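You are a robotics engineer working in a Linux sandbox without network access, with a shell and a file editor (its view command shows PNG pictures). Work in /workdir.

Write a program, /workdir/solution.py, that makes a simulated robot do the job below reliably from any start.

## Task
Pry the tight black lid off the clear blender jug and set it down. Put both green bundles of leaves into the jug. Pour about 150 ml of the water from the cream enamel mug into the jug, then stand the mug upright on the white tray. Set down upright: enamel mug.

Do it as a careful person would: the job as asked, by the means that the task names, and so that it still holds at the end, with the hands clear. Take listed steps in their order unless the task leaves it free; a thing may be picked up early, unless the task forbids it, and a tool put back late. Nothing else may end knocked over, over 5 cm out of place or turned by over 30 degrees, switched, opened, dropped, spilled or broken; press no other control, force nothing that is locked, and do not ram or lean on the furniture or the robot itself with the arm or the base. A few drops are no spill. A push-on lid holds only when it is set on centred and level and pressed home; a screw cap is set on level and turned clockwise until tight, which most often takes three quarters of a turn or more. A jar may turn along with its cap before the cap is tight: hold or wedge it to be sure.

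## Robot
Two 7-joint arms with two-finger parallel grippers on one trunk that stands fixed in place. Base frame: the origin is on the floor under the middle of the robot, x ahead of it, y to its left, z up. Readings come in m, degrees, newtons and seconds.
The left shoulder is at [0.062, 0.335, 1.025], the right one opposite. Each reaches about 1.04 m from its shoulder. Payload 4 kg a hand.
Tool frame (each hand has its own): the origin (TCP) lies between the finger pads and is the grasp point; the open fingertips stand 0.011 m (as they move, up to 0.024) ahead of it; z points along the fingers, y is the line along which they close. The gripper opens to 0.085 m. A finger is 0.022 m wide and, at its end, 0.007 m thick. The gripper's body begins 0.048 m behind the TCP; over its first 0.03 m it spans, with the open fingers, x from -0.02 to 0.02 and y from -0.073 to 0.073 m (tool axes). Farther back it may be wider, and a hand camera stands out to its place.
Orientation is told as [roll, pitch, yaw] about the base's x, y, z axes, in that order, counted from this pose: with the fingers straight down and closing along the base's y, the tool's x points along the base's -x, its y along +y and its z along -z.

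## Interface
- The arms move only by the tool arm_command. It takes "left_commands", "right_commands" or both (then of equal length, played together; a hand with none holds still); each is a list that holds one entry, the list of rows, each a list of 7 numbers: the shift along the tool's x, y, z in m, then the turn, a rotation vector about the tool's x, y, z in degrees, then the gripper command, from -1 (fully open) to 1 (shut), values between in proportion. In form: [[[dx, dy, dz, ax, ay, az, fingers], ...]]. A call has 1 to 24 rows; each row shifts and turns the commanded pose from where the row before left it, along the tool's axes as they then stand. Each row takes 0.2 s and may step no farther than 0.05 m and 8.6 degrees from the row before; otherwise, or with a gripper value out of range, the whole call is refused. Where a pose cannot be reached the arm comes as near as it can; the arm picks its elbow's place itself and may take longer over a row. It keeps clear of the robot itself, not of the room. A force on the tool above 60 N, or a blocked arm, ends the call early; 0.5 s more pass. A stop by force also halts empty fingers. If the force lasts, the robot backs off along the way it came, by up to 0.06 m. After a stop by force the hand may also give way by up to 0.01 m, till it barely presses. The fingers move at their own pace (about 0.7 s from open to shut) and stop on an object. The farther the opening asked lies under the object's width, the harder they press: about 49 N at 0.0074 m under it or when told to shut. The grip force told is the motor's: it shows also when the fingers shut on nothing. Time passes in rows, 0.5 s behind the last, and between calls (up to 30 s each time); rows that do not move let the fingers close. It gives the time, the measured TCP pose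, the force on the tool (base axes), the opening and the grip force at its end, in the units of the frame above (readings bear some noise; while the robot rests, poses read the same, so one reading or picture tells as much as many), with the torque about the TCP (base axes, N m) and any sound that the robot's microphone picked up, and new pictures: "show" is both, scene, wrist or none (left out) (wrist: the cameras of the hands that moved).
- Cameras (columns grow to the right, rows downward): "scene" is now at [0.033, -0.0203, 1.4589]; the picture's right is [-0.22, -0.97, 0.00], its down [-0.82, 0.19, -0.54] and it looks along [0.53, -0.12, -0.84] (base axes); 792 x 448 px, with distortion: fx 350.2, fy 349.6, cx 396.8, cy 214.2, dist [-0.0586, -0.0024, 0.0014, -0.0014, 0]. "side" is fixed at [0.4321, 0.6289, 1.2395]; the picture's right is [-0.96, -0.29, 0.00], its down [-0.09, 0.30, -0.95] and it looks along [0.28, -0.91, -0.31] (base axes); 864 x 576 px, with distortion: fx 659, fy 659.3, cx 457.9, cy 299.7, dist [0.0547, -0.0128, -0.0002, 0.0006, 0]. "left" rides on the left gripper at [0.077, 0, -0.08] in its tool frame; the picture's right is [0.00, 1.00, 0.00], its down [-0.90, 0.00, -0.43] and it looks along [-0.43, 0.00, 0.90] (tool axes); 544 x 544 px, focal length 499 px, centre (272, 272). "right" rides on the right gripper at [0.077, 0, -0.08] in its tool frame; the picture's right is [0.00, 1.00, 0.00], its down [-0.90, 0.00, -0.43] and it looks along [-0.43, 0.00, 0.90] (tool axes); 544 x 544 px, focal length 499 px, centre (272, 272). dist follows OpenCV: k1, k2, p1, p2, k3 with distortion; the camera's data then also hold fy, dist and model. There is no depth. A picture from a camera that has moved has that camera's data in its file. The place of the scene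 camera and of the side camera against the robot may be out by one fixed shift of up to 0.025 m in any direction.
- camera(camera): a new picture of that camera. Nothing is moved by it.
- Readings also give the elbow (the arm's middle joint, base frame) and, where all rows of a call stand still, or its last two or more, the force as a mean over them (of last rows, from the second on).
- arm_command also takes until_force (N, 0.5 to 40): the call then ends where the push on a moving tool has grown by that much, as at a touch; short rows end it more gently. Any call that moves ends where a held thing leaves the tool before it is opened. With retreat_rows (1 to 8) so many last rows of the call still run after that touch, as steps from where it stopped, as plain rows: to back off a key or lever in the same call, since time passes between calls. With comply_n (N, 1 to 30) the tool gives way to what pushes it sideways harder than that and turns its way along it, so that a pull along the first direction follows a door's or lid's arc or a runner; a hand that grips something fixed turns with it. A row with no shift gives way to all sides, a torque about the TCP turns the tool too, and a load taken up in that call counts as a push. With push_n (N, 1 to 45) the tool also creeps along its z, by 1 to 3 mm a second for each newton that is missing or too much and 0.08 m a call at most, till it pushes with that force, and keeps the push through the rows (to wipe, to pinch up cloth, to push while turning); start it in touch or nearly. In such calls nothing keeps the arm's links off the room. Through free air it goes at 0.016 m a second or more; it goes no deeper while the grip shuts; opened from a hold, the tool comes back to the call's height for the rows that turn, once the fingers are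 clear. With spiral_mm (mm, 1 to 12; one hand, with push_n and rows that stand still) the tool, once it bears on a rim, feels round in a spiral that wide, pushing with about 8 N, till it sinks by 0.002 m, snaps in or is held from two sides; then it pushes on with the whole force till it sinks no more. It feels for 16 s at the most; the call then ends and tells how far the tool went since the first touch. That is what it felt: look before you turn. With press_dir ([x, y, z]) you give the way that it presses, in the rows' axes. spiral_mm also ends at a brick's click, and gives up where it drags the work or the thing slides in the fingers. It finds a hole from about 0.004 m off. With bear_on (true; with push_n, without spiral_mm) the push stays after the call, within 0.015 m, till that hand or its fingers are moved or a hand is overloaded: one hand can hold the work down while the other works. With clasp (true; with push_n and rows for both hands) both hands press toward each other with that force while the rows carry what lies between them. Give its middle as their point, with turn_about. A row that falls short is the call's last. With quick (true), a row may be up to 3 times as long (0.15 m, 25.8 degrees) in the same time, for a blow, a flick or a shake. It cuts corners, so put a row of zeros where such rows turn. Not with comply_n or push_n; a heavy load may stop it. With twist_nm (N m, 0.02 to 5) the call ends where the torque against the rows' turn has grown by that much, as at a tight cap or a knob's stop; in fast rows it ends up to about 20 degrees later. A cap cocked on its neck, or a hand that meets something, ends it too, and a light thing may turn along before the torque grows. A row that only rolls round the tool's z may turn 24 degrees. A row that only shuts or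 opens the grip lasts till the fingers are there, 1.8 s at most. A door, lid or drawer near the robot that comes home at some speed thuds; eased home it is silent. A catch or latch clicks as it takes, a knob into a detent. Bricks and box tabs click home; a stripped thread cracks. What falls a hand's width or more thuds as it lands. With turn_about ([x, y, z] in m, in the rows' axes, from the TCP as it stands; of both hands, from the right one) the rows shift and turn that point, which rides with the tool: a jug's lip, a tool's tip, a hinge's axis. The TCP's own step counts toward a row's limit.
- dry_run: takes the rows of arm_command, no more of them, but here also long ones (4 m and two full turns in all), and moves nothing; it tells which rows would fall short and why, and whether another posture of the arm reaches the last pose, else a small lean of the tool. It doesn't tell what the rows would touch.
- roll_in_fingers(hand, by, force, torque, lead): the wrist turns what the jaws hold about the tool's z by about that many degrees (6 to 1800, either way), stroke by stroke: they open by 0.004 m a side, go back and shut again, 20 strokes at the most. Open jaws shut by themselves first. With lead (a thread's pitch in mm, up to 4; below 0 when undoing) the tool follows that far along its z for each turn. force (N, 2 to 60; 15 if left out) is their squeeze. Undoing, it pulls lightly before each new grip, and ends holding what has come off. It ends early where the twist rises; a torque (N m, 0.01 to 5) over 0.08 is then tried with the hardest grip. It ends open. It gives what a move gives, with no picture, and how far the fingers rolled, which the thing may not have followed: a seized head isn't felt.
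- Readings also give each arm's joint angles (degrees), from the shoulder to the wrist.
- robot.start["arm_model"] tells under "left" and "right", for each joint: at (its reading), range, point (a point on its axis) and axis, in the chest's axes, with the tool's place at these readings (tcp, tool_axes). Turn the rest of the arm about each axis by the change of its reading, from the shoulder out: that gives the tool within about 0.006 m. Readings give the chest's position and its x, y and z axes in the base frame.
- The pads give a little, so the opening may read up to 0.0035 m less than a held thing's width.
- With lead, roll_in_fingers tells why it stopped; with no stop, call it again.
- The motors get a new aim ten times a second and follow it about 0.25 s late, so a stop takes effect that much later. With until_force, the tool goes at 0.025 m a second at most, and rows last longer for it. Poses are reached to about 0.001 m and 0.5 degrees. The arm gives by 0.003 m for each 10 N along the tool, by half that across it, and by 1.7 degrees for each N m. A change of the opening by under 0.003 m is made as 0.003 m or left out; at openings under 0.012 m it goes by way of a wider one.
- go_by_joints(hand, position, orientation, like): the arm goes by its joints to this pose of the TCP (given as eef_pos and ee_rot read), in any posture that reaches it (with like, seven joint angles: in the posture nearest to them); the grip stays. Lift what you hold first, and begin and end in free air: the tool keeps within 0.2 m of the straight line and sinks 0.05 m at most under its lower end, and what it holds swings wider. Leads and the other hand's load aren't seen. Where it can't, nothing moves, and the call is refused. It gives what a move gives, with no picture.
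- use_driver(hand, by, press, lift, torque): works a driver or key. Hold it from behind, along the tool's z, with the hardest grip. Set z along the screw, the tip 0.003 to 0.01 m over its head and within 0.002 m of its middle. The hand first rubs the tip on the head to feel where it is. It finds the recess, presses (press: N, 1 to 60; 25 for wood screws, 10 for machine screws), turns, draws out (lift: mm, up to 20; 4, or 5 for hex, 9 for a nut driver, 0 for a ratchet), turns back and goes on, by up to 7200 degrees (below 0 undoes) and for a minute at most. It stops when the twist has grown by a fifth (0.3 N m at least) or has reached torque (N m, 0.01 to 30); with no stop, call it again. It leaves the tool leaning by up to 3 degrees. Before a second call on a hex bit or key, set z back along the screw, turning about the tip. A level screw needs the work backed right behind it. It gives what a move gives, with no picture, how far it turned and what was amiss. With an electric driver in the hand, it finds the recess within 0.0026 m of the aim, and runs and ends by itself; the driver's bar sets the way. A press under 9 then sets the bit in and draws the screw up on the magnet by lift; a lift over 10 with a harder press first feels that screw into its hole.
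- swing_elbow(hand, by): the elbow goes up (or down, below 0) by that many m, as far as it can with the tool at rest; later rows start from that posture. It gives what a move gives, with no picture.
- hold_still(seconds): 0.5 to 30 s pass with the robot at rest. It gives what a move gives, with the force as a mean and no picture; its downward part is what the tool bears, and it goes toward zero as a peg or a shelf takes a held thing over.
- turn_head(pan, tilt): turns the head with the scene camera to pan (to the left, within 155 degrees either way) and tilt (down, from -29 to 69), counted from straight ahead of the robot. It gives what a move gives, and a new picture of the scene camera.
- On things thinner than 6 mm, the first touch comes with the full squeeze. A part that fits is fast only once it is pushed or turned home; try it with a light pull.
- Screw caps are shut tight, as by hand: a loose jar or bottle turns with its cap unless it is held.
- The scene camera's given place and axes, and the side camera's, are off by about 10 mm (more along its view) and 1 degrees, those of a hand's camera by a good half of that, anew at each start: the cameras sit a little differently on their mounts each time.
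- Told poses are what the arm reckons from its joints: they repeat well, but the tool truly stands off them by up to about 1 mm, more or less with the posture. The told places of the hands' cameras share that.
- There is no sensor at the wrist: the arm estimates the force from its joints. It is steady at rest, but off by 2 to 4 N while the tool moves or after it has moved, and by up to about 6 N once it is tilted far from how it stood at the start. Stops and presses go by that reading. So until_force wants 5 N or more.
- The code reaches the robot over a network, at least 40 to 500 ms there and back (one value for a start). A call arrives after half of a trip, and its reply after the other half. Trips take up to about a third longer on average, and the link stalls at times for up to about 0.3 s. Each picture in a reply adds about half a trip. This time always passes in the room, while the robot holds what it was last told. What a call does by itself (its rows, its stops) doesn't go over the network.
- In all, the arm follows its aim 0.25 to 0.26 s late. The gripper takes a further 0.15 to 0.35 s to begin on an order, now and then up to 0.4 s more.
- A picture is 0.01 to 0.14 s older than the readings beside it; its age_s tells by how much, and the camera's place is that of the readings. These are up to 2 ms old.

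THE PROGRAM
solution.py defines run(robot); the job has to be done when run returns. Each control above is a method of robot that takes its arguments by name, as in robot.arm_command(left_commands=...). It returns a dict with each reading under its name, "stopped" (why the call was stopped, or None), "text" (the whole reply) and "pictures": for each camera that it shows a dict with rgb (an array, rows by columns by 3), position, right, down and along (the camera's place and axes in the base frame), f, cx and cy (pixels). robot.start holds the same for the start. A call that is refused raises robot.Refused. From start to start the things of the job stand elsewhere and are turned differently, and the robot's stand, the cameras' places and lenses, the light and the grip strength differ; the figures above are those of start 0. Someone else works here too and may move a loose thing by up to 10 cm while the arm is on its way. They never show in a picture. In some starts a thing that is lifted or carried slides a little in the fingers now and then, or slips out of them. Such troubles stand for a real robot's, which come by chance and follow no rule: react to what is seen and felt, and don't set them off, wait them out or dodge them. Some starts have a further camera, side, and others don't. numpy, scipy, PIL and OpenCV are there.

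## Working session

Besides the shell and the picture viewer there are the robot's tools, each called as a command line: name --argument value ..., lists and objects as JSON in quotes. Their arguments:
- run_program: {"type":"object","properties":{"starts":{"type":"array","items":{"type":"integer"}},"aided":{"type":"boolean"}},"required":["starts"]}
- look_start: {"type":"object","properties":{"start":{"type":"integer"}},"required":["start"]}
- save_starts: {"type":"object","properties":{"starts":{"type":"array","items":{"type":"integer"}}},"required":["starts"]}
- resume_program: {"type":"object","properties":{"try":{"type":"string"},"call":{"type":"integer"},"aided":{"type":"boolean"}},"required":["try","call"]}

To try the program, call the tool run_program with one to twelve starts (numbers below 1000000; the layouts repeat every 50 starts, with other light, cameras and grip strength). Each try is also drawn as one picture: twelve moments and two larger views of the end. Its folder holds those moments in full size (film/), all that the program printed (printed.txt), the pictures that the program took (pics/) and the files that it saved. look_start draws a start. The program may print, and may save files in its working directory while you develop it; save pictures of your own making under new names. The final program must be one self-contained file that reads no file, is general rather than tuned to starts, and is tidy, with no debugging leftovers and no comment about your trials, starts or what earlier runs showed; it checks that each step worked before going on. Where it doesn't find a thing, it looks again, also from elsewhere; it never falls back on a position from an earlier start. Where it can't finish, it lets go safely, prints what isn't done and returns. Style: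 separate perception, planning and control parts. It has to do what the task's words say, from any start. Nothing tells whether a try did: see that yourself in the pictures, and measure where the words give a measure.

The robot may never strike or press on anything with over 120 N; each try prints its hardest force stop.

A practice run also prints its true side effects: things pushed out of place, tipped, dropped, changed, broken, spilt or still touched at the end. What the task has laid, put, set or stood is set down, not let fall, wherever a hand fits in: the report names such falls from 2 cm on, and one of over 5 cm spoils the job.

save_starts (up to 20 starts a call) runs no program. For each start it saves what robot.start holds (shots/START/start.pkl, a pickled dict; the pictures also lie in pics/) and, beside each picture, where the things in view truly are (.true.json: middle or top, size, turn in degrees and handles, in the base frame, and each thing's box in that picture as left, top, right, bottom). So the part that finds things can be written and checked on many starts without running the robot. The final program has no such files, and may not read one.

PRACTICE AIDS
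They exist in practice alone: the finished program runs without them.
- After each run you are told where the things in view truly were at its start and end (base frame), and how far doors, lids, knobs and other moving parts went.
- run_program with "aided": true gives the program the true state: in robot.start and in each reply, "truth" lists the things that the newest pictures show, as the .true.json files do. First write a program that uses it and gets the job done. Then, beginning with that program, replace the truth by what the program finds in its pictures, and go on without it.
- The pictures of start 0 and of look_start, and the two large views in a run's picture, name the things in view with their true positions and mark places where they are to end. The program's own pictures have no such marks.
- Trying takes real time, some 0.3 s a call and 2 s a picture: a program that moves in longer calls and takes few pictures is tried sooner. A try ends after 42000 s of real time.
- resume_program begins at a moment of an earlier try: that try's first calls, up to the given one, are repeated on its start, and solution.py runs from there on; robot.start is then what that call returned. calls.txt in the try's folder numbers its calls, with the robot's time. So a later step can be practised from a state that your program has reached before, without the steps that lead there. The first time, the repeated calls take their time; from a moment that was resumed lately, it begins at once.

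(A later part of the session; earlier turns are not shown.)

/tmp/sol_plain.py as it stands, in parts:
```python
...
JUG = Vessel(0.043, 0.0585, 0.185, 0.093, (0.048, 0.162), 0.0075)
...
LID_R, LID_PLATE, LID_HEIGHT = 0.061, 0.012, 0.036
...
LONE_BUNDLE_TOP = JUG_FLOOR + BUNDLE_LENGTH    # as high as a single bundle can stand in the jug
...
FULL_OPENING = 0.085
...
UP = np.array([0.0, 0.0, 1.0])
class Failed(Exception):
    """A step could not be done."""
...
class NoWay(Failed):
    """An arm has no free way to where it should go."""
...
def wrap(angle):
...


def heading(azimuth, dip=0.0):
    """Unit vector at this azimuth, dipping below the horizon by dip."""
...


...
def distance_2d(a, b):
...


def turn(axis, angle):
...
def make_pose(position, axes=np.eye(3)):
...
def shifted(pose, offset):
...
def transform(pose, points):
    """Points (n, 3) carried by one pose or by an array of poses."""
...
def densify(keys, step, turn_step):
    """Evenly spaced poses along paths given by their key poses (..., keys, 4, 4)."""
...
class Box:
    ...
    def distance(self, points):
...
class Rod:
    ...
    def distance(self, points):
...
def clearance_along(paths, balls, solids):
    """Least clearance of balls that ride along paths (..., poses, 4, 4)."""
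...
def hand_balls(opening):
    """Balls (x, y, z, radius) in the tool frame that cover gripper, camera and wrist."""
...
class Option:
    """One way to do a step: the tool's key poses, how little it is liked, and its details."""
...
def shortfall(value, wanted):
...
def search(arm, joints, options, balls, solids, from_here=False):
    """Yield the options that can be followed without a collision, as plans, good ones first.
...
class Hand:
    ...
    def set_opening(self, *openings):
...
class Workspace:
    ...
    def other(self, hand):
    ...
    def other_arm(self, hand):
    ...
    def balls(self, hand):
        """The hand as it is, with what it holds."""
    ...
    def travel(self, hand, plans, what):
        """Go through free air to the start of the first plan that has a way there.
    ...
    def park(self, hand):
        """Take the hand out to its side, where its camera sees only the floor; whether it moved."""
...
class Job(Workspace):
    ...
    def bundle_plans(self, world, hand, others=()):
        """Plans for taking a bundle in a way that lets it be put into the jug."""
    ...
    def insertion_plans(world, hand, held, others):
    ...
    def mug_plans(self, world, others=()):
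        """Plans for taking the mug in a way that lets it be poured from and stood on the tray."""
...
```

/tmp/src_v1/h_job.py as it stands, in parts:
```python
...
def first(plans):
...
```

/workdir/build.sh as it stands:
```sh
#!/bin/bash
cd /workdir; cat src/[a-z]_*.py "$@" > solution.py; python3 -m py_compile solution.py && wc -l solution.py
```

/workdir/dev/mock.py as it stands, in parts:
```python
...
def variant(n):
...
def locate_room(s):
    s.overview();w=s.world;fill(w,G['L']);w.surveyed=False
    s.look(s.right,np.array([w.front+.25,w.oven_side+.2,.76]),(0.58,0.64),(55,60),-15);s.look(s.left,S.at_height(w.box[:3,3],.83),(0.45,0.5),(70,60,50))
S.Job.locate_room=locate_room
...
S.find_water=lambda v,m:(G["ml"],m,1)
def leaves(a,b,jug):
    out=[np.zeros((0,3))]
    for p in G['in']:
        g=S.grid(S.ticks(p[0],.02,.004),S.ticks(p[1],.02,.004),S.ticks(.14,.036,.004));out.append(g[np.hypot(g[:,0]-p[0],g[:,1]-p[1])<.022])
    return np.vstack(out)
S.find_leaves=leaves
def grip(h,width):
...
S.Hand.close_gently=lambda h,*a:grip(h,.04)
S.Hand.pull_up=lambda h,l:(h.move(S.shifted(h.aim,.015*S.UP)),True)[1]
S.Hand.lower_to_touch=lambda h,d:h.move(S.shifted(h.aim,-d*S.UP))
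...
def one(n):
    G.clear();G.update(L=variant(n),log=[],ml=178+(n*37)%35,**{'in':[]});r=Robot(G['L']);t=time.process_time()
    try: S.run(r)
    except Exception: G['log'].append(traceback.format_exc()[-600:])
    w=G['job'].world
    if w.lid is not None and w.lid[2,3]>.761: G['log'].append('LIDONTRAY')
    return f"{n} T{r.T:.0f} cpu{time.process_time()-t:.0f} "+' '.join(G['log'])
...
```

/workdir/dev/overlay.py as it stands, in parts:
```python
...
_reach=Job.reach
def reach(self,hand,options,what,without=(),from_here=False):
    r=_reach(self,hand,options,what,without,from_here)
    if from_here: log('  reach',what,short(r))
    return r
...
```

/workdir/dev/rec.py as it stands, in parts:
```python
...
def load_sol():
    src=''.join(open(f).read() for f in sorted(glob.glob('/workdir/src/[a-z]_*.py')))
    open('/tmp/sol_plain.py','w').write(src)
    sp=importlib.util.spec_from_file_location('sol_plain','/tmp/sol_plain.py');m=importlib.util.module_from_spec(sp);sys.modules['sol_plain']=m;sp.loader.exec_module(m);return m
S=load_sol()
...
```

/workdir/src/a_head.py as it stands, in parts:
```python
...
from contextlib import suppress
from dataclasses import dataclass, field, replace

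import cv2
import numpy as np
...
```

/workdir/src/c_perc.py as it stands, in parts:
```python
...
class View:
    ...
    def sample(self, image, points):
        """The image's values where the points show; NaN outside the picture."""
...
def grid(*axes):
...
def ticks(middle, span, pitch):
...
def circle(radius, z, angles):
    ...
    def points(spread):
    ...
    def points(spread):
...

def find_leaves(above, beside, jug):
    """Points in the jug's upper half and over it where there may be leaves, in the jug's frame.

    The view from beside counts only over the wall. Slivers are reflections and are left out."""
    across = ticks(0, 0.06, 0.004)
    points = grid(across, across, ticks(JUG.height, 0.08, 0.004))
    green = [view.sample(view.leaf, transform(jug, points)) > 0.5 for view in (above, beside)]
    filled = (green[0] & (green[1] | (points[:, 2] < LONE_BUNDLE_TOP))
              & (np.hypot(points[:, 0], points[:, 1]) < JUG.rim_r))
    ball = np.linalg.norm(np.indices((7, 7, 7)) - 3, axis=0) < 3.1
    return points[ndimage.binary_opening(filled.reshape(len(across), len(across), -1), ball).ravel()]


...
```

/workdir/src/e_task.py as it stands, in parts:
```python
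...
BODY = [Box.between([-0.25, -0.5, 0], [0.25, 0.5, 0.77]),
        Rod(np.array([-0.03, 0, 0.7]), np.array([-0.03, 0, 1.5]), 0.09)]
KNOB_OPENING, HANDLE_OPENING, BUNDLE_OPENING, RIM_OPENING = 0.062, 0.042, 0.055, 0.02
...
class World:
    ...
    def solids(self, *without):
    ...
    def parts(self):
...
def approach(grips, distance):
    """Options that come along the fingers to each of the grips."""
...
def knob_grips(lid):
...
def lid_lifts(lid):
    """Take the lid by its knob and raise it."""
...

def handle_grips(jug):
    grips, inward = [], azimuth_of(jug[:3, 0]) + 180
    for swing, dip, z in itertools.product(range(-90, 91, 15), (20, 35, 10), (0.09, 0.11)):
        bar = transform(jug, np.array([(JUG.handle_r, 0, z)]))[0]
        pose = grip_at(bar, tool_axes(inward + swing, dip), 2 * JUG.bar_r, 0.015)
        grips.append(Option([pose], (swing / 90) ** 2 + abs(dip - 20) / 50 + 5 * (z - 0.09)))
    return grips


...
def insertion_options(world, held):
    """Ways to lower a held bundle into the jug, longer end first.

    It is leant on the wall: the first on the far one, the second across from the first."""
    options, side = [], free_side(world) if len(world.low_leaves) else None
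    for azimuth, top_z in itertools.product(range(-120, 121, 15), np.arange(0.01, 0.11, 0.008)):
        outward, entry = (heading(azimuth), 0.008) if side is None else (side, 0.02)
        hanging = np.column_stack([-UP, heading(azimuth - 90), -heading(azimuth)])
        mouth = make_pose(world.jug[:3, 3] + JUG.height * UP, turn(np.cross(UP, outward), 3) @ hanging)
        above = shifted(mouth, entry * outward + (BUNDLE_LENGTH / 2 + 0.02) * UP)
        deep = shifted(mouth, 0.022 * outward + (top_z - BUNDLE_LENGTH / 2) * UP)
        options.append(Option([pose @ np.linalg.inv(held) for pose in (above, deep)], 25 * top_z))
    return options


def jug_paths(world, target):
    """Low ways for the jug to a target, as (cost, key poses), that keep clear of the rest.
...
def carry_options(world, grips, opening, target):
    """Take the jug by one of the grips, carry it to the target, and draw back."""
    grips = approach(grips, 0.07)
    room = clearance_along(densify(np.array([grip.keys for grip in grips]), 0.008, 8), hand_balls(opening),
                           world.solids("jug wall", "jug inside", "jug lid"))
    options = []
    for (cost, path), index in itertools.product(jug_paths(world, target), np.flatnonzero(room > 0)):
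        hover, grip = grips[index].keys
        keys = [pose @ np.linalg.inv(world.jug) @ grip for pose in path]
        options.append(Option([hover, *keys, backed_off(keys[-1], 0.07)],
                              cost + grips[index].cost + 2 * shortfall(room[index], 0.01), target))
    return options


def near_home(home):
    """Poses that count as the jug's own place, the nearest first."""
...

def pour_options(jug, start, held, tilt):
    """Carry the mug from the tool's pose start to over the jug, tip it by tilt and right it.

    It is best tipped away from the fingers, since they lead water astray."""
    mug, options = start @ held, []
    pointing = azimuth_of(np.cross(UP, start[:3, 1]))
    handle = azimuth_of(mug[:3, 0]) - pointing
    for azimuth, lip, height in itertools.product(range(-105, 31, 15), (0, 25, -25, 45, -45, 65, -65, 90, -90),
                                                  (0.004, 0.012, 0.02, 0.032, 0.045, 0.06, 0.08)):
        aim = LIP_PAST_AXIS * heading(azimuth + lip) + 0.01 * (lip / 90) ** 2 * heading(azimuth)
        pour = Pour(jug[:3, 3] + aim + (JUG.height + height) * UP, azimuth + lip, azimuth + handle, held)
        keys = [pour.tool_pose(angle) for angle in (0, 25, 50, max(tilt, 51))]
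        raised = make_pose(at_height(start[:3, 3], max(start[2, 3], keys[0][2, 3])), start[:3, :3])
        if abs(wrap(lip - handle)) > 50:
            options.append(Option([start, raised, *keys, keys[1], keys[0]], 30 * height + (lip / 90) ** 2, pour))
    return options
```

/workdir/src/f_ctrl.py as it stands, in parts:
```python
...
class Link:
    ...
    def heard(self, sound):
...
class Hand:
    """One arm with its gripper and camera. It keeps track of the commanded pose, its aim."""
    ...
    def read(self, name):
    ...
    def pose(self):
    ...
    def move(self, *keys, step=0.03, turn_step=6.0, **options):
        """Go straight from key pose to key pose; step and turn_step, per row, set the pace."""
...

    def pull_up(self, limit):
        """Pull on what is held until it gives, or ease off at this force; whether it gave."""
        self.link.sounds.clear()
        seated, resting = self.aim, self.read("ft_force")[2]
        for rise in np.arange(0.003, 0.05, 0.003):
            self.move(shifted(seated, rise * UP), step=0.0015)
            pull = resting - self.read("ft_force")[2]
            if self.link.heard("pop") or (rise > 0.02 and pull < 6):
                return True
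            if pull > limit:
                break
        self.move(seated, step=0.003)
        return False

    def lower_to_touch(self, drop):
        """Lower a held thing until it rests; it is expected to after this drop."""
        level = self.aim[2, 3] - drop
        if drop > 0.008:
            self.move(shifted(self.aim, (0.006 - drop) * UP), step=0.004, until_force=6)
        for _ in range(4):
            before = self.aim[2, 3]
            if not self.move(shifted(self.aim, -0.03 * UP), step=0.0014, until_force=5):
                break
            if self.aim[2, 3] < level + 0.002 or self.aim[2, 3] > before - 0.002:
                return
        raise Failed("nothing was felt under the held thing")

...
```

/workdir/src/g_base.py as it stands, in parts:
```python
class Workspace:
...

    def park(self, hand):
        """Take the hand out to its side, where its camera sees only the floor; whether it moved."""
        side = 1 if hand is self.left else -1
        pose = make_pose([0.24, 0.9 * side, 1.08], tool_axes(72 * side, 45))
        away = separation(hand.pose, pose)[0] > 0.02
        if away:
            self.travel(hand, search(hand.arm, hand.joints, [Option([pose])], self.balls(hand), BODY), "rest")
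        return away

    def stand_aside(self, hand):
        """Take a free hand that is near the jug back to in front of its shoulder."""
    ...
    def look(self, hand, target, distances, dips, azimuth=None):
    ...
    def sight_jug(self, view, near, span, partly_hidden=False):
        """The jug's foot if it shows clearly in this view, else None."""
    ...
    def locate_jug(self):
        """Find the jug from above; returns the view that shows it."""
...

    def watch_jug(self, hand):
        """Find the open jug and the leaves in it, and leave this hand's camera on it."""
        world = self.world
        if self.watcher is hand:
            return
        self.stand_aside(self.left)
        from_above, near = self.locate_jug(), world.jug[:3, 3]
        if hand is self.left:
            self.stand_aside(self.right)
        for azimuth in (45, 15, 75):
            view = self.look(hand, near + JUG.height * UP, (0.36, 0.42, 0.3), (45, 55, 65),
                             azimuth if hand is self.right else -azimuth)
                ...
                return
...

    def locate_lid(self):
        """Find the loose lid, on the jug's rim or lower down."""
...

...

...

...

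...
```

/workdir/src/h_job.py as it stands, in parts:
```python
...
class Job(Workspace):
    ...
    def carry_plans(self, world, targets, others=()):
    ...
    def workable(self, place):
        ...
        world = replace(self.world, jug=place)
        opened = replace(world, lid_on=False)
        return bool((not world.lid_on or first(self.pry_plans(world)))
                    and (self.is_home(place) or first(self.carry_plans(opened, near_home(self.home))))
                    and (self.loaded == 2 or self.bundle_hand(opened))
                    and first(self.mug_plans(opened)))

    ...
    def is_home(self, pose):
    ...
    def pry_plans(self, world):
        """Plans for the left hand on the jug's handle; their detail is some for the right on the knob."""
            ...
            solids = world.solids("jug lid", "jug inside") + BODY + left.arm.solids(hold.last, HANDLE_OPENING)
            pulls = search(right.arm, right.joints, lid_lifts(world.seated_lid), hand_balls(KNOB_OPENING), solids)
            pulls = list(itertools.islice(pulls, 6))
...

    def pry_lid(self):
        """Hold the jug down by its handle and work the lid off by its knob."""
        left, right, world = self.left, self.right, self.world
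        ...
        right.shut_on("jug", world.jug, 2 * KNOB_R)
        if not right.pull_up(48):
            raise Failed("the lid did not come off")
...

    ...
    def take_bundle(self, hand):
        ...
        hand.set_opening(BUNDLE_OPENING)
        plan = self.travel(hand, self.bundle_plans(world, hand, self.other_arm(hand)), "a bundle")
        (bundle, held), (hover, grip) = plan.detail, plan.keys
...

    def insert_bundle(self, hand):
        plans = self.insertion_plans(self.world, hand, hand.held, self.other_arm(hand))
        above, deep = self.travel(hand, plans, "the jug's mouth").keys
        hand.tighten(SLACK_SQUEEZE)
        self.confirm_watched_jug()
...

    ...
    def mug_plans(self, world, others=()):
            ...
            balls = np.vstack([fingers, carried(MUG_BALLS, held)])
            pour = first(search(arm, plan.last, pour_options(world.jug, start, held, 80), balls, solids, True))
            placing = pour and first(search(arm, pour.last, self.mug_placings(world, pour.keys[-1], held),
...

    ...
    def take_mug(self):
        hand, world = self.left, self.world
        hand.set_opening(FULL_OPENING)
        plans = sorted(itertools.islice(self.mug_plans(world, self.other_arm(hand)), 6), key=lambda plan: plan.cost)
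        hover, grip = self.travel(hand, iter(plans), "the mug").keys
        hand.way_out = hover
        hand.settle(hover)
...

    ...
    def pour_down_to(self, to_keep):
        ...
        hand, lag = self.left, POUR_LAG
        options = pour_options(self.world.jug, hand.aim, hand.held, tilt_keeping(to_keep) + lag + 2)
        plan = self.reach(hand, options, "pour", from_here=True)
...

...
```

```bash
cd /workdir; python3 - <<'EOF'
def sub(p,a,b):
    s=open(p).read();assert s.count(a)==1,(p,a,s.count(a));open(p,'w').write(s.replace(a,b))
E,F,G,H,C='src/e_task.py','src/f_ctrl.py','src/g_base.py','src/h_job.py','src/c_perc.py'
sub(E,'''def handle_grips(jug):''','''def lid_pries(lid):
    """Take the lid by its knob and lever it up about its edge on either side of the fingers."""
    options = []
    for option, side in itertools.product(approach(knob_grips(lid), 0.07), (1, -1)):
        hover, grip = option.keys
        across = side * grip[:3, 1]
        tipping, pivot = turn(np.cross(across, UP), 12), lid[:3, 3] - LID_R * across
        levered = make_pose(pivot + tipping @ (grip[:3, 3] - pivot) + 0.014 * UP, tipping @ grip[:3, :3])
        options.append(Option([hover, grip, levered, shifted(levered, 0.02 * UP)], option.cost))
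    return options


def handle_grips(jug):''')
s=open(F).read();a=s.index('    def pull_up');b=s.index('    def lower_to_touch')
open(F,'w').write(s[:a]+'''    def pull_toward(self, pose, limit):
        """Pull on what is held until it gives, or ease off at this force; whether it gave."""
        self.link.sounds.clear()
        seated, resting = self.aim, self.read("ft_force")[2]
        for stage in densify(np.array([seated, pose]), 0.003, 1.5)[1:]:
            self.move(stage, step=0.0015, turn_step=0.75)
            pull = resting - self.read("ft_force")[2]
            if self.link.heard("pop") or (self.pose[2, 3] > seated[2, 3] + 0.02 and pull < 6):
                return True
            if pull > limit:
                break
        self.move(seated, step=0.003, turn_step=1.5)
        return False

'''+s[b:])
sub(H,"lid_lifts(world.seated_lid), hand_balls(KNOB_OPENING), solids)","lid_pries(world.seated_lid), hand_balls(KNOB_OPENING), solids)")
sub(H,"right.pull_up(48)","right.pull_toward(shifted(pull.keys[2], offset), 48)")
sub(H,'work the lid off by its knob','lever the lid off by its knob')
sub(H,'''        opened = replace(world, lid_on=False)
        return bool((not world.lid_on or first(self.pry_plans(world)))
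                    and (self.is_home(place) or first(self.carry_plans(opened, near_home(self.home))))
''','''        opened = replace(world, lid_on=False)
        stays = place is self.world.jug and not world.lid_on
        return bool((not world.lid_on or first(self.pry_plans(world)))
                    and (stays or self.is_home(place) or first(self.carry_plans(opened, near_home(self.home))))
''')
# leaves
sub(C,'''def find_leaves(above, beside, jug):
    """Points in the jug's upper half and over it where there may be leaves, in the jug's frame.

    The view from beside counts only over the wall. Slivers are reflections and are left out."""''','''def find_leaves(views, jug):
    """Points in the jug's upper half and over it where there may be leaves, in the jug's frame.

    All views but the first, from above, count only over the wall. Slivers are reflections."""''')
sub(C,'''    green = [view.sample(view.leaf, transform(jug, points)) > 0.5 for view in (above, beside)]
    filled = (green[0] & (green[1] | (points[:, 2] < LONE_BUNDLE_TOP))
''','''    green = [view.sample(view.leaf, transform(jug, points)) > 0.5 for view in views]
    filled = (green[0] & (np.all(green, axis=0) | (points[:, 2] < LONE_BUNDLE_TOP))
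''')
s=open(G).read();a=s.index('    def watch_jug');b=s.index('    def locate_lid')
open(G,'w').write(s[:a]+'''    def look_at_mouth(self, hand, azimuths):
        """A slanting view that shows the open jug where it should be, and its foot in that view."""
        near = self.world.jug[:3, 3]
        for azimuth in azimuths:
            view = self.look(hand, near + JUG.height * UP, (0.36, 0.42, 0.3), (45, 55, 65), azimuth)
            foot = self.sight_jug(view, near, 0.03, partly_hidden=not self.world.bundles)
            if foot is not None and distance_2d(foot, near) < 0.012:
                return view, foot
        raise Failed("the open jug does not show from the side")

    def watch_jug(self, hand):
        """Find the open jug and the leaves in it, and leave this hand's camera on it."""
        if self.watcher is hand:
            return
        self.stand_aside(self.left)
        views = [self.locate_jug()]
        if hand is self.left:
            self.stand_aside(self.right)
        elif not self.world.bundles:
            views.append(self.look_at_mouth(hand, (-45, -15))[0])
        view, foot = self.look_at_mouth(hand, (45, 15, 75) if hand is self.right else (-45, -15, -75))
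        self.world.leaves = find_leaves([*views, view], self.world.jug)
        self.watch = hand, hand.pose, foot

'''+s[b:])
sub(E,"turn(np.cross(UP, outward), 3) @ hanging)","turn(np.cross(UP, outward), lean) @ hanging)")
sub(E,"outward, entry = (heading(azimuth), 0.008) if side is None else (side, 0.02)","outward, entry, lean = (heading(azimuth), 0.012, 7) if side is None else (side, 0.02, 3)")
sub(E,'''    grips = approach(grips, 0.07)
    room = clearance_along(densify(np.array([grip.keys for grip in grips]), 0.008, 8), hand_balls(opening),
                           world.solids("jug wall", "jug inside", "jug lid"))
    options = []
    for (cost, path), index in itertools.product(jug_paths(world, target), np.flatnonzero(room > 0)):
''','''    grips = approach(grips, 0.07)
    ways, fingers = densify(np.array([grip.keys for grip in grips]), 0.008, 8), hand_balls(opening)
    room = clearance_along(ways, fingers, world.solids("jug wall", "jug inside", "jug lid", "jug leaves"))
    brushing = shortfall(clearance_along(ways, fingers, world.parts().get("jug leaves", [])), 0.008)
    options = []
    for (cost, path), index in itertools.product(jug_paths(world, target),
                                                 np.flatnonzero((room > 0) & (brushing < 2.2))):
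''')
sub(E,'''                              cost + grips[index].cost + 2 * shortfall(room[index], 0.01), target))''','''                              cost + grips[index].cost + 2 * (shortfall(room[index], 0.01) + brushing[index]),
                              target))''')
sub(E,'''    """Take the jug by one of the grips, carry it to the target, and draw back."""''','''    """Take the jug by one of the grips, carry it to the target, and draw back.

    If need be, the fingers may brush leaves that stand out of it."""''')
sub(E,'''def pour_options(jug, start, held, tilt):
    """Carry the mug from the tool's pose start to over the jug, tip it by tilt and right it.

    It is best tipped away from the fingers, since they lead water astray."""
    mug, options = start @ held, []
''','''def pour_options(world, start, held, tilt):
    """Carry the mug from the tool's pose start to over the jug, tip it by tilt and right it.

    Fingers, and leaves that stand out of the jug, lead water astray: it best runs clear of both."""
    jug, mug, options = world.jug, start @ held, []
    sticking_out = transform(jug, world.leaves[world.leaves[:, 2] > JUG.height + 0.004])
''')
sub(E,'''        if abs(wrap(lip - handle)) > 50:
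            options.append(Option([start, raised, *keys, keys[1], keys[0]], 30 * height + (lip / 90) ** 2, pour))''','''        stream = pour.point + 0.008 * heading(pour.azimuth)
        room = np.hypot(*(sticking_out - stream)[:, :2].T).min(initial=1)
        if abs(wrap(lip - handle)) > 50:
            options.append(Option([start, raised, *keys, keys[1], keys[0]],
                                  30 * height + (lip / 90) ** 2 + 1.5 * shortfall(room, 0.015), pour))''')
sub(E,"(0.004, 0.012, 0.02, 0.032, 0.045, 0.06, 0.08)","(0.004, 0.012, 0.02, 0.03, 0.04, 0.052, 0.07)")
sub(H,"pour_options(world.jug, start, held, 80)","pour_options(world, start, held, 80)")
sub(H,"pour_options(self.world.jug, hand.aim","pour_options(self.world, hand.aim")
M='dev/mock.py'
sub(M,"def leaves(a,b,jug):","def leaves(a,jug):")
sub(M,"S.Hand.pull_up=lambda h,l:(h.move(S.shifted(h.aim,.015*S.UP)),True)[1]","S.Hand.pull_toward=lambda h,p,l:(h.move(S.densify(np.array([h.aim,p]),.003,1.5)[5]),True)[1]")
sub(M,"    return np.vstack(out)\n","""    if len(G['in'])>1:
        r=np.random.default_rng(G['n']);c=S.circle(r.uniform(.015,.036),0,r.uniform(0,360));top=r.choice([0,.02,.035,.05])
        g=S.grid(S.ticks(c[0],.02,.004),S.ticks(c[1],.02,.004),np.arange(.173,.185+top,.004));out.append(g[S.Rod(c,c+(.165+top)*S.UP,.021).distance(g)<0])
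        if 'out' not in G: G['out']=1;G['log'].append('out%.0f'%(1000*top))
    return np.vstack(out)
""")
sub(M,"G.update(L=variant(n),","G.update(n=n,L=variant(n),")
sub(M,";s.look(s.left,S.at_height",";s.look(s.right,np.array([w.front+.44,w.oven_side,.96]),(.6,.66),(25,30),-25);s.look(s.left,S.at_height")
EOF
./build.sh dev/overlay.py; timeout 560 python3 dev/mock.py 'range(30)' | sed -E 's/ l dip[0-9f]+ roll[0-9]+ top[0-9]+//g; s/ mug dip[0-9]+ q1=[-0-9]+//' | cut -c1-170
```

```text
2397 solution.py
0 T390 cpu24 carry(.59,-.24 .20/120) out20 pour lip45 h40 carry(.60,-.44 .20/120)
1 T330 cpu21 out0 pour lip-45 h30
2 T389 cpu22 carry(.64,-.30 .29/20) out20 pour lip45 h52 carry(.86,-.49 .29/20)
3 T312 cpu20 out0 pour lip-90 h40
4 T301 cpu14 out50 pour lip-90 h52
5 T311 cpu24 out20 pour lip45 h30
6 T396 cpu20 carry(.79,-.15 TRAY .35/40) out50 pour lip90 h70 carry(.67,-.47 .34/40)
7 T387 cpu31 carry(.59,-.25 .15/80) out35 pour lip-45 h52 carry(.60,-.40 .15/80)
8 T398 cpu21 carry(.64,-.34 .13/40) out0 pour lip65 h30 carry(.73,-.43 .13/40)
9 T315 cpu26 out0 pour lip65 h30
10 T306 cpu22 out50 pour lip-45 h70
11 T332 cpu20 out35 pour lip65 h52
12 T388 cpu24 carry(.60,-.24 .25/0) out0 pour lip-45 h30 carry(.74,-.44 .24/0)
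13 T427 cpu29 carry(.59,-.35 .07/100) out0 pour lip45 h30 carry(.65,-.39 .07/100)
14 T406 cpu22 carry(.67,-.13 .24/80) r dip60 roll0 top58 out0 pour lip-45 h30 carry(.80,-.33 .24/80)
15 T409 cpu25 carry(.60,-.21 .12/80) out0 pour lip65 h30 carry(.70,-.27 .12/80)
16 T372 cpu23 carry(.59,-.26 TRAY .27/80) out50 pour lip45 h52 carry(.69,-.51 .27/80)
17 T345 cpu20 out20 pour lip65 h40
18 T378 cpu31 carry(.80,.03 .44/40) out50 <pour_water: the left arm has no way to the mug> carry(.76,-.41 .44/40) <Not done: pour the water; stand the mug on the tray>
19 T375 cpu21 out20 pour lip-90 h70
20 T373 cpu22 carry(.59,-.24 .15/120) out50 pour lip45 h70 carry(.68,-.36 .15/120)
21 T398 cpu22 carry(.59,-.28 .16/80) out20 pour lip45 h30 carry(.60,-.44 .16/80)
22 T375 cpu23 carry(.59,-.33 .07/80) out50 pour lip65 h70 carry(.60,-.39 .06/80)
23 T376 cpu23 carry(.64,-.19 .18/100) out20 pour lip45 h30 carry(.81,-.23 .17/100)
24 T339 cpu27 out50 pour lip90 h70
25 T337 cpu19 out0 pour lip65 h30
26 T357 cpu23 out20 pour lip65 h20
27 T448 cpu37 carry(.75,.01 .43/40) out50 pour lip45 h52 carry(.79,-.41 .42/40)
28 T387 cpu24 carry(.62,-.21 .16/120) out50 pour lip-45 h70 carry(.61,-.37 .16/120)
29 T342 cpu20 out0 pour lip65 h30
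```

```bash
cd /workdir; cat > dev/sub.py <<'EOF'
def sub(p,a,b):
    s=open(p).read();assert s.count(a)==1,(p,a,s.count(a));open(p,'w').write(s.replace(a,b))
def cut(p,a,b,new):
    s=open(p).read();i=s.index(a);j=s.index(b,i);open(p,'w').write(s[:i]+new+s[j:])
A,B,C,D,E,F,G,H=['/workdir/src/'+n+'.py' for n in('a_head','b_geom','c_perc','d_plan','e_task','f_ctrl','g_base','h_job')]
M='/workdir/dev/mock.py'
EOF
python3 - <<'EOF'
import sys;sys.path.insert(0,'dev')
from sub import *
cut(G,'    def reach(','    def park(','''    def make_way(self, hand, planner, what, from_here=False):
        """Choose a plan and, unless it starts from here, go to its start.

        The planner is given the other arm's solids. If none of its plans will do, that arm makes room."""
        while True:
            with suppress(NoWay):
                plans = iter(planner(self.other_arm(hand)))
                plan = first(plans) if from_here else self.travel(hand, plans, what)
                if plan:
                    return plan
            if self.other(hand).load or not self.park(self.other(hand)):
                raise NoWay(f"the {hand.side} arm has no way to {what}")

    def reach(self, hand, options, what, without=(), from_here=False):
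        def planner(others):
            return search(hand.arm, hand.joints, options, self.balls(hand),
                          self.world.solids(*without) + BODY + others, from_here)

        return self.make_way(hand, planner, what, from_here)

''')
sub(H,'''self.travel(hand, self.bundle_plans(world, hand, self.other_arm(hand)), "a bundle")''','''self.make_way(hand, partial(self.bundle_plans, world, hand), "a bundle")''')
sub(H,'''        plans = self.insertion_plans(self.world, hand, hand.held, self.other_arm(hand))
        above, deep = self.travel(hand, plans, "the jug's mouth").keys
''','''        planner = partial(self.insertion_plans, self.world, hand, hand.held)
        above, deep = self.make_way(hand, planner, "the jug's mouth").keys
''')
sub(H,'''        hand, world = self.left, self.world
        hand.set_opening(FULL_OPENING)
        plans = sorted(itertools.islice(self.mug_plans(world, self.other_arm(hand)), 6), key=lambda plan: plan.cost)
        hover, grip = self.travel(hand, iter(plans), "the mug").keys
''','''        def planner(others):
            return sorted(itertools.islice(self.mug_plans(world, others), 6), key=lambda plan: plan.cost)

        hand, world = self.left, self.world
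        hand.set_opening(FULL_OPENING)
        hover, grip = self.make_way(hand, planner, "the mug").keys
''')
sub(A,"from dataclasses import dataclass, field, replace\n","from dataclasses import dataclass, field, replace\nfrom functools import partial\n")
EOF
python3 dev/mock.py '[18,14]'; ./build.sh dev/overlay.py; cat dev/summ.py | head -30
```

```text
18 T473 cpu45 carry(.80,.03 .44/40) l dip60 roll10 top66 l dip60 roll10 top82 out50 mug dip15 q1=40 pour lip-90 h70 carry(.76,-.41 .44/40)
14 T406 cpu22 carry(.67,-.13 .24/80) l dip75f roll30 top66 r dip60 roll0 top58 out0 mug dip45 q1=-1 pour lip-45 h30 carry(.80,-.33 .24/80)
2404 solution.py
import pickle,json,glob,sys,os
for n in range(50):
    if not os.path.exists(f'shots/{n}'): continue
    s=pickle.load(open(f'shots/{n}/start.pkl','rb'))
    T=json.load(open(f'shots/{n}/pics/000_scene.true.json'))['things']
    print(n,'side' in s['pictures'],s['left_eef_pos'],s['right_eef_pos'],s['head pan, tilt'])
    o=[]
    for t in T:
        if 'size' not in t: o.append(str(t)); continue
        if t['name'] in('blender lid',): continue
        o.append(f"{t['name'][-6:]} {t.get('centre',t.get('top'))} {t['yaw']:.0f}")
    print('   ',' | '.join(o))
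```

run_program --starts '[6,21,18,2,15,1,3,5]' --aided true

```text
start 6: the program ran to its end; ended at 552 s after 246 calls; force stops 0; side effects: none; picture: runs/044_start6/film.png
truly, at the start (base frame, m): blender jug middle [0.668, -0.452, 0.853], turned 84.0 degrees; pandan bundle middle [0.614, -0.182, 0.787], turned -89.0 degrees; pandan bundle middle [0.674, -0.184, 0.783], turned -81.0 degrees; enamel cup middle [0.719, 0.087, 0.805], turned -108.0 degrees; draining tray top [0.751, -0.179, 0.764], turned -89.0 degrees; blender lid middle [0.666, -0.475, 0.963], turned 84.0 degrees; pandan tea box middle [0.705, -0.615, 1.197], turned 0.0 degrees
truly, at the end (base frame, m): blender jug middle [0.671, -0.445, 0.853], turned 82.0 degrees; pandan bundle middle [0.683, -0.445, 0.876], turned -24.0 degrees; pandan bundle middle [0.655, -0.474, 0.845], turned -39.0 degrees; enamel cup middle [0.661, -0.168, 0.809], turned -93.0 degrees; draining tray top [0.751, -0.179, 0.764], turned -89.0 degrees; oven door middle [0.658, -0.796, 0.981], turned to 0.0 degrees (shut 0.0, open 88.0)
truly, parts that move: oven door turns from 0 (shut) to 88 (open) degrees: 0 at the start, 0 to 0 on the way, 0 at the end; oven heat dial turns from 0 (shut) to 270 (open) degrees: 0 at the start, 0 to 0 on the way, 0 at the end; blender rotor turns from 0 (shut) to 360 (open) degrees: -0 at the start, -0 to 9.8 on the way, 9.8 at the end; waffle maker lid turns from 0 (shut) to 95 (open) degrees: -0 at the start, -0 to -0 on the way, -0 at the end; oven socket switch turns from -7 (shut) to 7 (open) degrees: 7 at the start, 7 to 7 on the way, 7 at the end; waffle maker socket switch turns from -7 (shut) to 7 (open) degrees: -7 at the start, -7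 to -7 on the way, -7 at the end; sideboard top drawer slides from 0 (shut) to 280 (open) mm: 0 at the start, 0 to 0 on the way, 0 at the end
[204] Poured about 147 ml.
[246] All done.

start 21: the program ran to its end; ended at 506 s after 239 calls; force stops 0; side effects: none; picture: runs/044_start21/film.png
truly, at the start (base frame, m): blender jug middle [0.623, -0.444, 0.853], turned -1.0 degrees; pandan bundle middle [0.812, -0.128, 0.787], turned 83.0 degrees; pandan bundle middle [0.753, -0.117, 0.783], turned 90.0 degrees; enamel cup middle [0.827, 0.185, 0.805], turned -1.0 degrees; draining tray top [0.676, -0.11, 0.764], turned 83.0 degrees; blender lid middle [0.599, -0.444, 0.963], turned -1.0 degrees; pandan tea box middle [0.655, -0.565, 1.197], turned 0.0 degrees
truly, at the end (base frame, m): blender jug middle [0.624, -0.436, 0.853], turned 4.0 degrees; pandan bundle middle [0.624, -0.453, 0.918], turned 44.0 degrees; pandan bundle middle [0.601, -0.429, 0.843], turned 60.0 degrees; enamel cup middle [0.735, -0.115, 0.809], turned -47.0 degrees; draining tray top [0.676, -0.11, 0.764], turned 83.0 degrees; oven door middle [0.608, -0.746, 0.981], turned to 0.0 degrees (shut 0.0, open 88.0)
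truly, parts that move: oven door turns from 0 (shut) to 88 (open) degrees: 0 at the start, 0 to 0 on the way, 0 at the end; blender rotor turns from 0 (shut) to 360 (open) degrees: 0 at the start, 0 to 6.4 on the way, 3.7 at the end; waffle maker lid turns from 0 (shut) to 95 (open) degrees: -0 at the start, -0 to -0 on the way, -0 at the end; waffle maker socket switch turns from -7 (shut) to 7 (open) degrees: -7 at the start, -7 to -7 on the way, -7 at the end; oven socket switch turns from -7 (shut) to 7 (open) degrees: 7 at the start, 7 to 7 on the way, 7 at the end; sideboard top drawer slides from 0 (shut) to 280 (open) mm: 0 at the start, 0 to 0 on the way, 0 at the end
[40] pry_lid: the jug is not where it was
[202] Poured about 149 ml.
[239] All done.

start 18: the program ran to its end; ended at 583 s after 248 calls; force stops 0; side effects: none; picture: runs/044_start18/film.png
truly, at the start (base frame, m): blender jug middle [0.747, -0.429, 0.853], turned -135.0 degrees; pandan bundle middle [0.625, -0.126, 0.787], turned -98.0 degrees; pandan bundle middle [0.684, -0.137, 0.783], turned -90.0 degrees; enamel cup middle [0.634, 0.2, 0.805], turned 0.0 degrees; draining tray top [0.761, -0.145, 0.764], turned -98.0 degrees; pandan tea box middle [0.655, -0.615, 1.197], turned 0.0 degrees
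truly, at the end (base frame, m): blender jug middle [0.746, -0.426, 0.853], turned -132.0 degrees; pandan bundle middle [0.758, -0.421, 0.842], turned 28.0 degrees; pandan bundle middle [0.751, -0.382, 0.875], turned 17.0 degrees; enamel cup middle [0.69, -0.102, 0.809], turned -62.0 degrees; draining tray top [0.761, -0.145, 0.764], turned -98.0 degrees; oven heat dial middle [0.585, -1.078, 1.03], turned to 0.0 degrees (shut 0.0, open 270.0); oven door middle [0.608, -0.796, 0.981], turned to 0.0 degrees (shut 0.0, open 88.0); oven timer middle [0.585, -1.078, 0.9], turned to 0.0 degrees (shut 0.0, open 270.0)
truly, parts that move: oven door turns from 0 (shut) to 88 (open) degrees: 0 at the start, 0 to 0 on the way, 0 at the end; oven timer turns from 0 (shut) to 270 (open) degrees: 0 at the start, 0 to 0 on the way, 0 at the end; oven heat dial turns from 0 (shut) to 270 (open) degrees: 0 at the start, 0 to 0 on the way, 0 at the end; blender rotor turns from 0 (shut) to 360 (open) degrees: -0 at the start, -0 to 13.7 on the way, 13.7 at the end; waffle maker socket switch turns from -7 (shut) to 7 (open) degrees: -7 at the start, -7 to -7 on the way, -7 at the end; oven socket switch turns from -7 (shut) to 7 (open) degrees: 7 at the start, 7 to 7 on the way, 7 at the end; waffle maker lid turns from 0 (shut) to 95 (open) degrees: -0 at the start, -0 to -0 on the way, -0 at the end; sideboard top drawer slides from 0 (shut) to 280 (open) mm: 0 at the start, 0 to 0 on the way, 0 at the end
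[206] Poured about 151 ml.
[248] All done.

start 2: the program ran to its end; ended at 656 s after 291 calls; force stops 0; side effects: draining tray was pushed out of place; picture: runs/044_start2/film.png
truly, at the start (base frame, m): blender jug middle [0.857, -0.468, 0.853], turned 91.0 degrees; pandan bundle middle [0.732, 0.008, 0.787], turned -163.0 degrees; pandan bundle middle [0.747, -0.05, 0.783], turned -155.0 degrees; enamel cup middle [0.684, 0.152, 0.805], turned 0.0 degrees; draining tray top [0.772, -0.123, 0.764], turned -163.0 degrees
truly, at the end (base frame, m): blender jug middle [0.856, -0.465, 0.853], turned 87.0 degrees; pandan bundle middle [0.834, -0.501, 0.892], turned 136.0 degrees; pandan bundle middle [0.862, -0.474, 0.846], turned 117.0 degrees; enamel cup middle [0.68, 0.147, 0.809], turned 2.0 degrees; draining tray top [0.694, 0.004, 0.764], turned -164.0 degrees; oven heat dial middle [0.635, -1.078, 1.03], turned to 0.0 degrees (shut 0.0, open 270.0); oven door middle [0.658, -0.796, 0.981], turned to 0.0 degrees (shut 0.0, open 88.0)
truly, parts that move: oven door turns from 0 (shut) to 88 (open) degrees: 0 at the start, 0 to 0 on the way, 0 at the end; oven heat dial turns from 0 (shut) to 270 (open) degrees: 0 at the start, 0 to 0 on the way, 0 at the end; waffle maker lid turns from 0 (shut) to 95 (open) degrees: -0 at the start, -0 to -0 on the way, -0 at the end; blender rotor turns from 0 (shut) to 360 (open) degrees: 0 at the start, -6.8 to 0.5 on the way, 0.5 at the end; oven socket switch turns from -7 (shut) to 7 (open) degrees: 7 at the start, 7 to 7 on the way, 7 at the end; waffle maker socket switch turns from -7 (shut) to 7 (open) degrees: -7 at the start, -7 to -7 on the way, -7 at the end; sideboard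 top drawer slides from 0 (shut) to 280 (open) mm: 0 at the start, 0 to 0 on the way, 0 at the end; sideboard middle drawer slides from 0 (shut) to 280 (open) mm: 0 at the start, 0 to 0 on the way, 0 at the end
[171] pour_water: the fingers did not close on the mug
[212] Poured about 157 ml.
[216] stand_mug: it slipped out of the fingers
[250] return_jug: the fingers did not close on the jug
[263] return_jug: the fingers did not close on the jug
[290] All done.

start 15: the program ran to its end; ended at 523 s after 231 calls; force stops 0; side effects: none; picture: runs/044_start15/film.png
truly, at the start (base frame, m): blender jug middle [0.692, -0.298, 0.853], turned -109.0 degrees; pandan bundle middle [0.615, -0.027, 0.787], turned -86.0 degrees; pandan bundle middle [0.675, -0.025, 0.783], turned -78.0 degrees; enamel cup middle [0.651, 0.241, 0.805], turned 73.0 degrees; draining tray top [0.752, -0.017, 0.764], turned -86.0 degrees; pandan tea box middle [0.655, -0.565, 1.197], turned 0.0 degrees; oven door middle [0.608, -0.746, 0.981], turned to 0.0 degrees (shut 0.0, open 88.0)
truly, at the end (base frame, m): blender jug middle [0.699, -0.29, 0.853], turned -105.0 degrees; pandan bundle middle [0.677, -0.277, 0.859], turned 72.0 degrees; pandan bundle middle [0.724, -0.276, 0.852], turned 104.0 degrees; enamel cup middle [0.686, -0.006, 0.809], turned -34.0 degrees; draining tray top [0.751, -0.017, 0.764], turned -86.0 degrees; oven heat dial middle [0.585, -1.028, 1.03], turned to 0.0 degrees (shut 0.0, open 270.0); oven timer middle [0.585, -1.028, 0.9], turned to 0.0 degrees (shut 0.0, open 270.0); oven door middle [0.608, -0.746, 0.981], turned to 0.0 degrees (shut 0.0, open 88.0)
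truly, parts that move: oven door turns from 0 (shut) to 88 (open) degrees: 0 at the start, 0 to 0 on the way, 0 at the end; oven heat dial turns from 0 (shut) to 270 (open) degrees: 0 at the start, 0 to 0 on the way, 0 at the end; oven timer turns from 0 (shut) to 270 (open) degrees: 0 at the start, 0 to 0 on the way, 0 at the end; blender rotor turns from 0 (shut) to 360 (open) degrees: -0 at the start, -0 to 2.9 on the way, 2.9 at the end; waffle maker lid turns from 0 (shut) to 95 (open) degrees: -0 at the start, -0 to -0 on the way, -0 at the end; waffle maker socket switch turns from -7 (shut) to 7 (open) degrees: -7 at the start, -7 to -7 on the way, -7 at the end; oven socket switch turns from -7 (shut) to 7 (open) degrees: 7 at the start, 7 to 7 on the way, 7 at the end; sideboard top drawer slides from 0 (shut) to 280 (open) mm: 0 at the start, 0 to 0 on the way, 0 at the end
[190] Poured about 144 ml.
[231] All done.

start 1: the program ran to its end; ended at 433 s after 188 calls; force stops 0; side effects: none; picture: runs/044_start1/film.png
truly, at the start (base frame, m): blender jug middle [0.684, -0.199, 0.853], turned 26.0 degrees; pandan bundle middle [0.779, -0.018, 0.787], turned -8.0 degrees; pandan bundle middle [0.79, 0.041, 0.783], turned 0.0 degrees; enamel cup middle [0.579, 0.324, 0.805], turned -5.0 degrees; draining tray top [0.798, 0.118, 0.764], turned -8.0 degrees; blender lid middle [0.663, -0.209, 0.963], turned 26.0 degrees; pandan tea box middle [0.655, -0.515, 1.197], turned 0.0 degrees; blender rotor middle [0.663, -0.209, 0.783], turned to 0.0 degrees (shut 0.0, open 360.0)
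truly, at the end (base frame, m): blender jug middle [0.685, -0.198, 0.853], turned 28.0 degrees; pandan bundle middle [0.683, -0.189, 0.881], turned 76.0 degrees; pandan bundle middle [0.662, -0.223, 0.849], turned 13.0 degrees; enamel cup middle [0.832, 0.2, 0.809], turned -2.0 degrees; draining tray top [0.798, 0.118, 0.764], turned -8.0 degrees; oven heat dial middle [0.585, -0.978, 1.03], turned to 0.0 degrees (shut 0.0, open 270.0); oven timer middle [0.585, -0.978, 0.9], turned to 0.0 degrees (shut 0.0, open 270.0); oven door middle [0.608, -0.696, 0.981], turned to 0.0 degrees (shut 0.0, open 88.0)
truly, parts that move: blender rotor turns from 0 (shut) to 360 (open) degrees: 0 at the start, -8.8 to 4.4 on the way, -8.8 at the end; oven door turns from 0 (shut) to 88 (open) degrees: 0 at the start, 0 to 0 on the way, 0 at the end; waffle maker lid turns from 0 (shut) to 95 (open) degrees: -0 at the start, -0 to -0 on the way, -0 at the end; oven heat dial turns from 0 (shut) to 270 (open) degrees: 0 at the start, 0 to 0 on the way, 0 at the end; oven timer turns from 0 (shut) to 270 (open) degrees: 0 at the start, 0 to 0 on the way, 0 at the end; waffle maker socket switch turns from -7 (shut) to 7 (open) degrees: -7 at the start, -7 to -7 on the way, -7 at the end; oven socket switch turns from -7 (shut) to 7 (open) degrees: 7 at the start, 7 to 7 on the way, 7 at the end; sideboard top drawer slides from 0 (shut) to 280 (open) mm: 0 at the start, 0 to 0 on the way, 0 at the end
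[170] Poured about 153 ml.
[188] All done.

start 3: the program ran to its end; ended at 423 s after 195 calls; force stops 0; side effects: none; picture: runs/044_start3/film.png
truly, at the start (base frame, m): blender jug middle [0.738, -0.347, 0.853], turned 172.0 degrees; pandan bundle middle [0.603, -0.047, 0.787], turned -95.0 degrees; pandan bundle middle [0.662, -0.055, 0.783], turned -87.0 degrees; enamel cup middle [0.618, 0.151, 0.805], turned 8.0 degrees; draining tray top [0.739, -0.059, 0.764], turned -95.0 degrees; pandan tea box middle [0.655, -0.565, 1.197], turned 0.0 degrees; blender lid middle [0.761, -0.35, 0.963], turned 172.0 degrees
truly, at the end (base frame, m): blender jug middle [0.737, -0.352, 0.853], turned 169.0 degrees; pandan bundle middle [0.768, -0.342, 0.844], turned 106.0 degrees; pandan bundle middle [0.742, -0.367, 0.879], turned -67.0 degrees; enamel cup middle [0.689, -0.083, 0.809], turned -48.0 degrees; draining tray top [0.739, -0.059, 0.764], turned -95.0 degrees; oven heat dial middle [0.585, -1.028, 1.03], turned to 0.0 degrees (shut 0.0, open 270.0); oven timer middle [0.585, -1.028, 0.9], turned to 0.0 degrees (shut 0.0, open 270.0); oven door middle [0.608, -0.746, 0.981], turned to 0.0 degrees (shut 0.0, open 88.0)
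truly, parts that move: oven door turns from 0 (shut) to 88 (open) degrees: 0 at the start, 0 to 0 on the way, 0 at the end; oven heat dial turns from 0 (shut) to 270 (open) degrees: 0 at the start, 0 to 0 on the way, 0 at the end; oven timer turns from 0 (shut) to 270 (open) degrees: 0 at the start, 0 to 0 on the way, 0 at the end; blender rotor turns from 0 (shut) to 360 (open) degrees: -0 at the start, -0 to 7.2 on the way, 7.2 at the end; waffle maker lid turns from 0 (shut) to 95 (open) degrees: -0 at the start, -0 to -0 on the way, -0 at the end; waffle maker socket switch turns from -7 (shut) to 7 (open) degrees: -7 at the start, -7 to -7 on the way, -7 at the end; oven socket switch turns from -7 (shut) to 7 (open) degrees: 7 at the start, 7 to 7 on the way, 7 at the end; sideboard top drawer slides from 0 (shut) to 280 (open) mm: 0 at the start, 0 to 0 on the way, 0 at the end
[178] Poured about 156 ml.
[195] All done.

start 5: the program ran to its end; ended at 591 s after 240 calls; force stops 0; side effects: none; picture: runs/044_start5/film.png
truly, at the start (base frame, m): blender jug middle [0.692, -0.224, 0.853], turned 48.0 degrees; pandan bundle middle [0.551, 0.029, 0.787], turned -83.0 degrees; pandan bundle middle [0.61, 0.033, 0.783], turned -75.0 degrees; enamel cup middle [0.837, 0.287, 0.805], turned -12.0 degrees; draining tray top [0.687, 0.046, 0.764], turned -82.0 degrees; blender lid middle [0.676, -0.242, 0.963], turned 48.0 degrees; pandan tea box middle [0.655, -0.565, 1.197], turned 0.0 degrees
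truly, at the end (base frame, m): blender jug middle [0.69, -0.225, 0.853], turned 50.0 degrees; pandan bundle middle [0.693, -0.242, 0.844], turned 48.0 degrees; pandan bundle middle [0.657, -0.233, 0.878], turned -119.0 degrees; enamel cup middle [0.689, 0.049, 0.809], turned -73.0 degrees; draining tray top [0.687, 0.046, 0.764], turned -83.0 degrees; oven door middle [0.608, -0.746, 0.981], turned to 0.0 degrees (shut 0.0, open 88.0)
truly, parts that move: oven door turns from 0 (shut) to 88 (open) degrees: 0 at the start, 0 to 0 on the way, 0 at the end; oven timer turns from 0 (shut) to 270 (open) degrees: 0 at the start, 0 to 0 on the way, 0 at the end; waffle maker lid turns from 0 (shut) to 95 (open) degrees: -0 at the start, -0 to -0 on the way, -0 at the end; blender rotor turns from 0 (shut) to 360 (open) degrees: 0 at the start, -14.4 to 0 on the way, -14.4 at the end; waffle maker socket switch turns from -7 (shut) to 7 (open) degrees: -7 at the start, -7 to -7 on the way, -7 at the end; oven socket switch turns from -7 (shut) to 7 (open) degrees: 7 at the start, 7 to 7 on the way, 7 at the end; sideboard top drawer slides from 0 (shut) to 280 (open) mm: 0 at the start, 0 to 0 on the way, 0 at the end
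[143] pour_water: the fingers did not close on the mug
[178] pour_water: the jug is not where it was
[224] Poured about 161 ml.
[240] All done.
```

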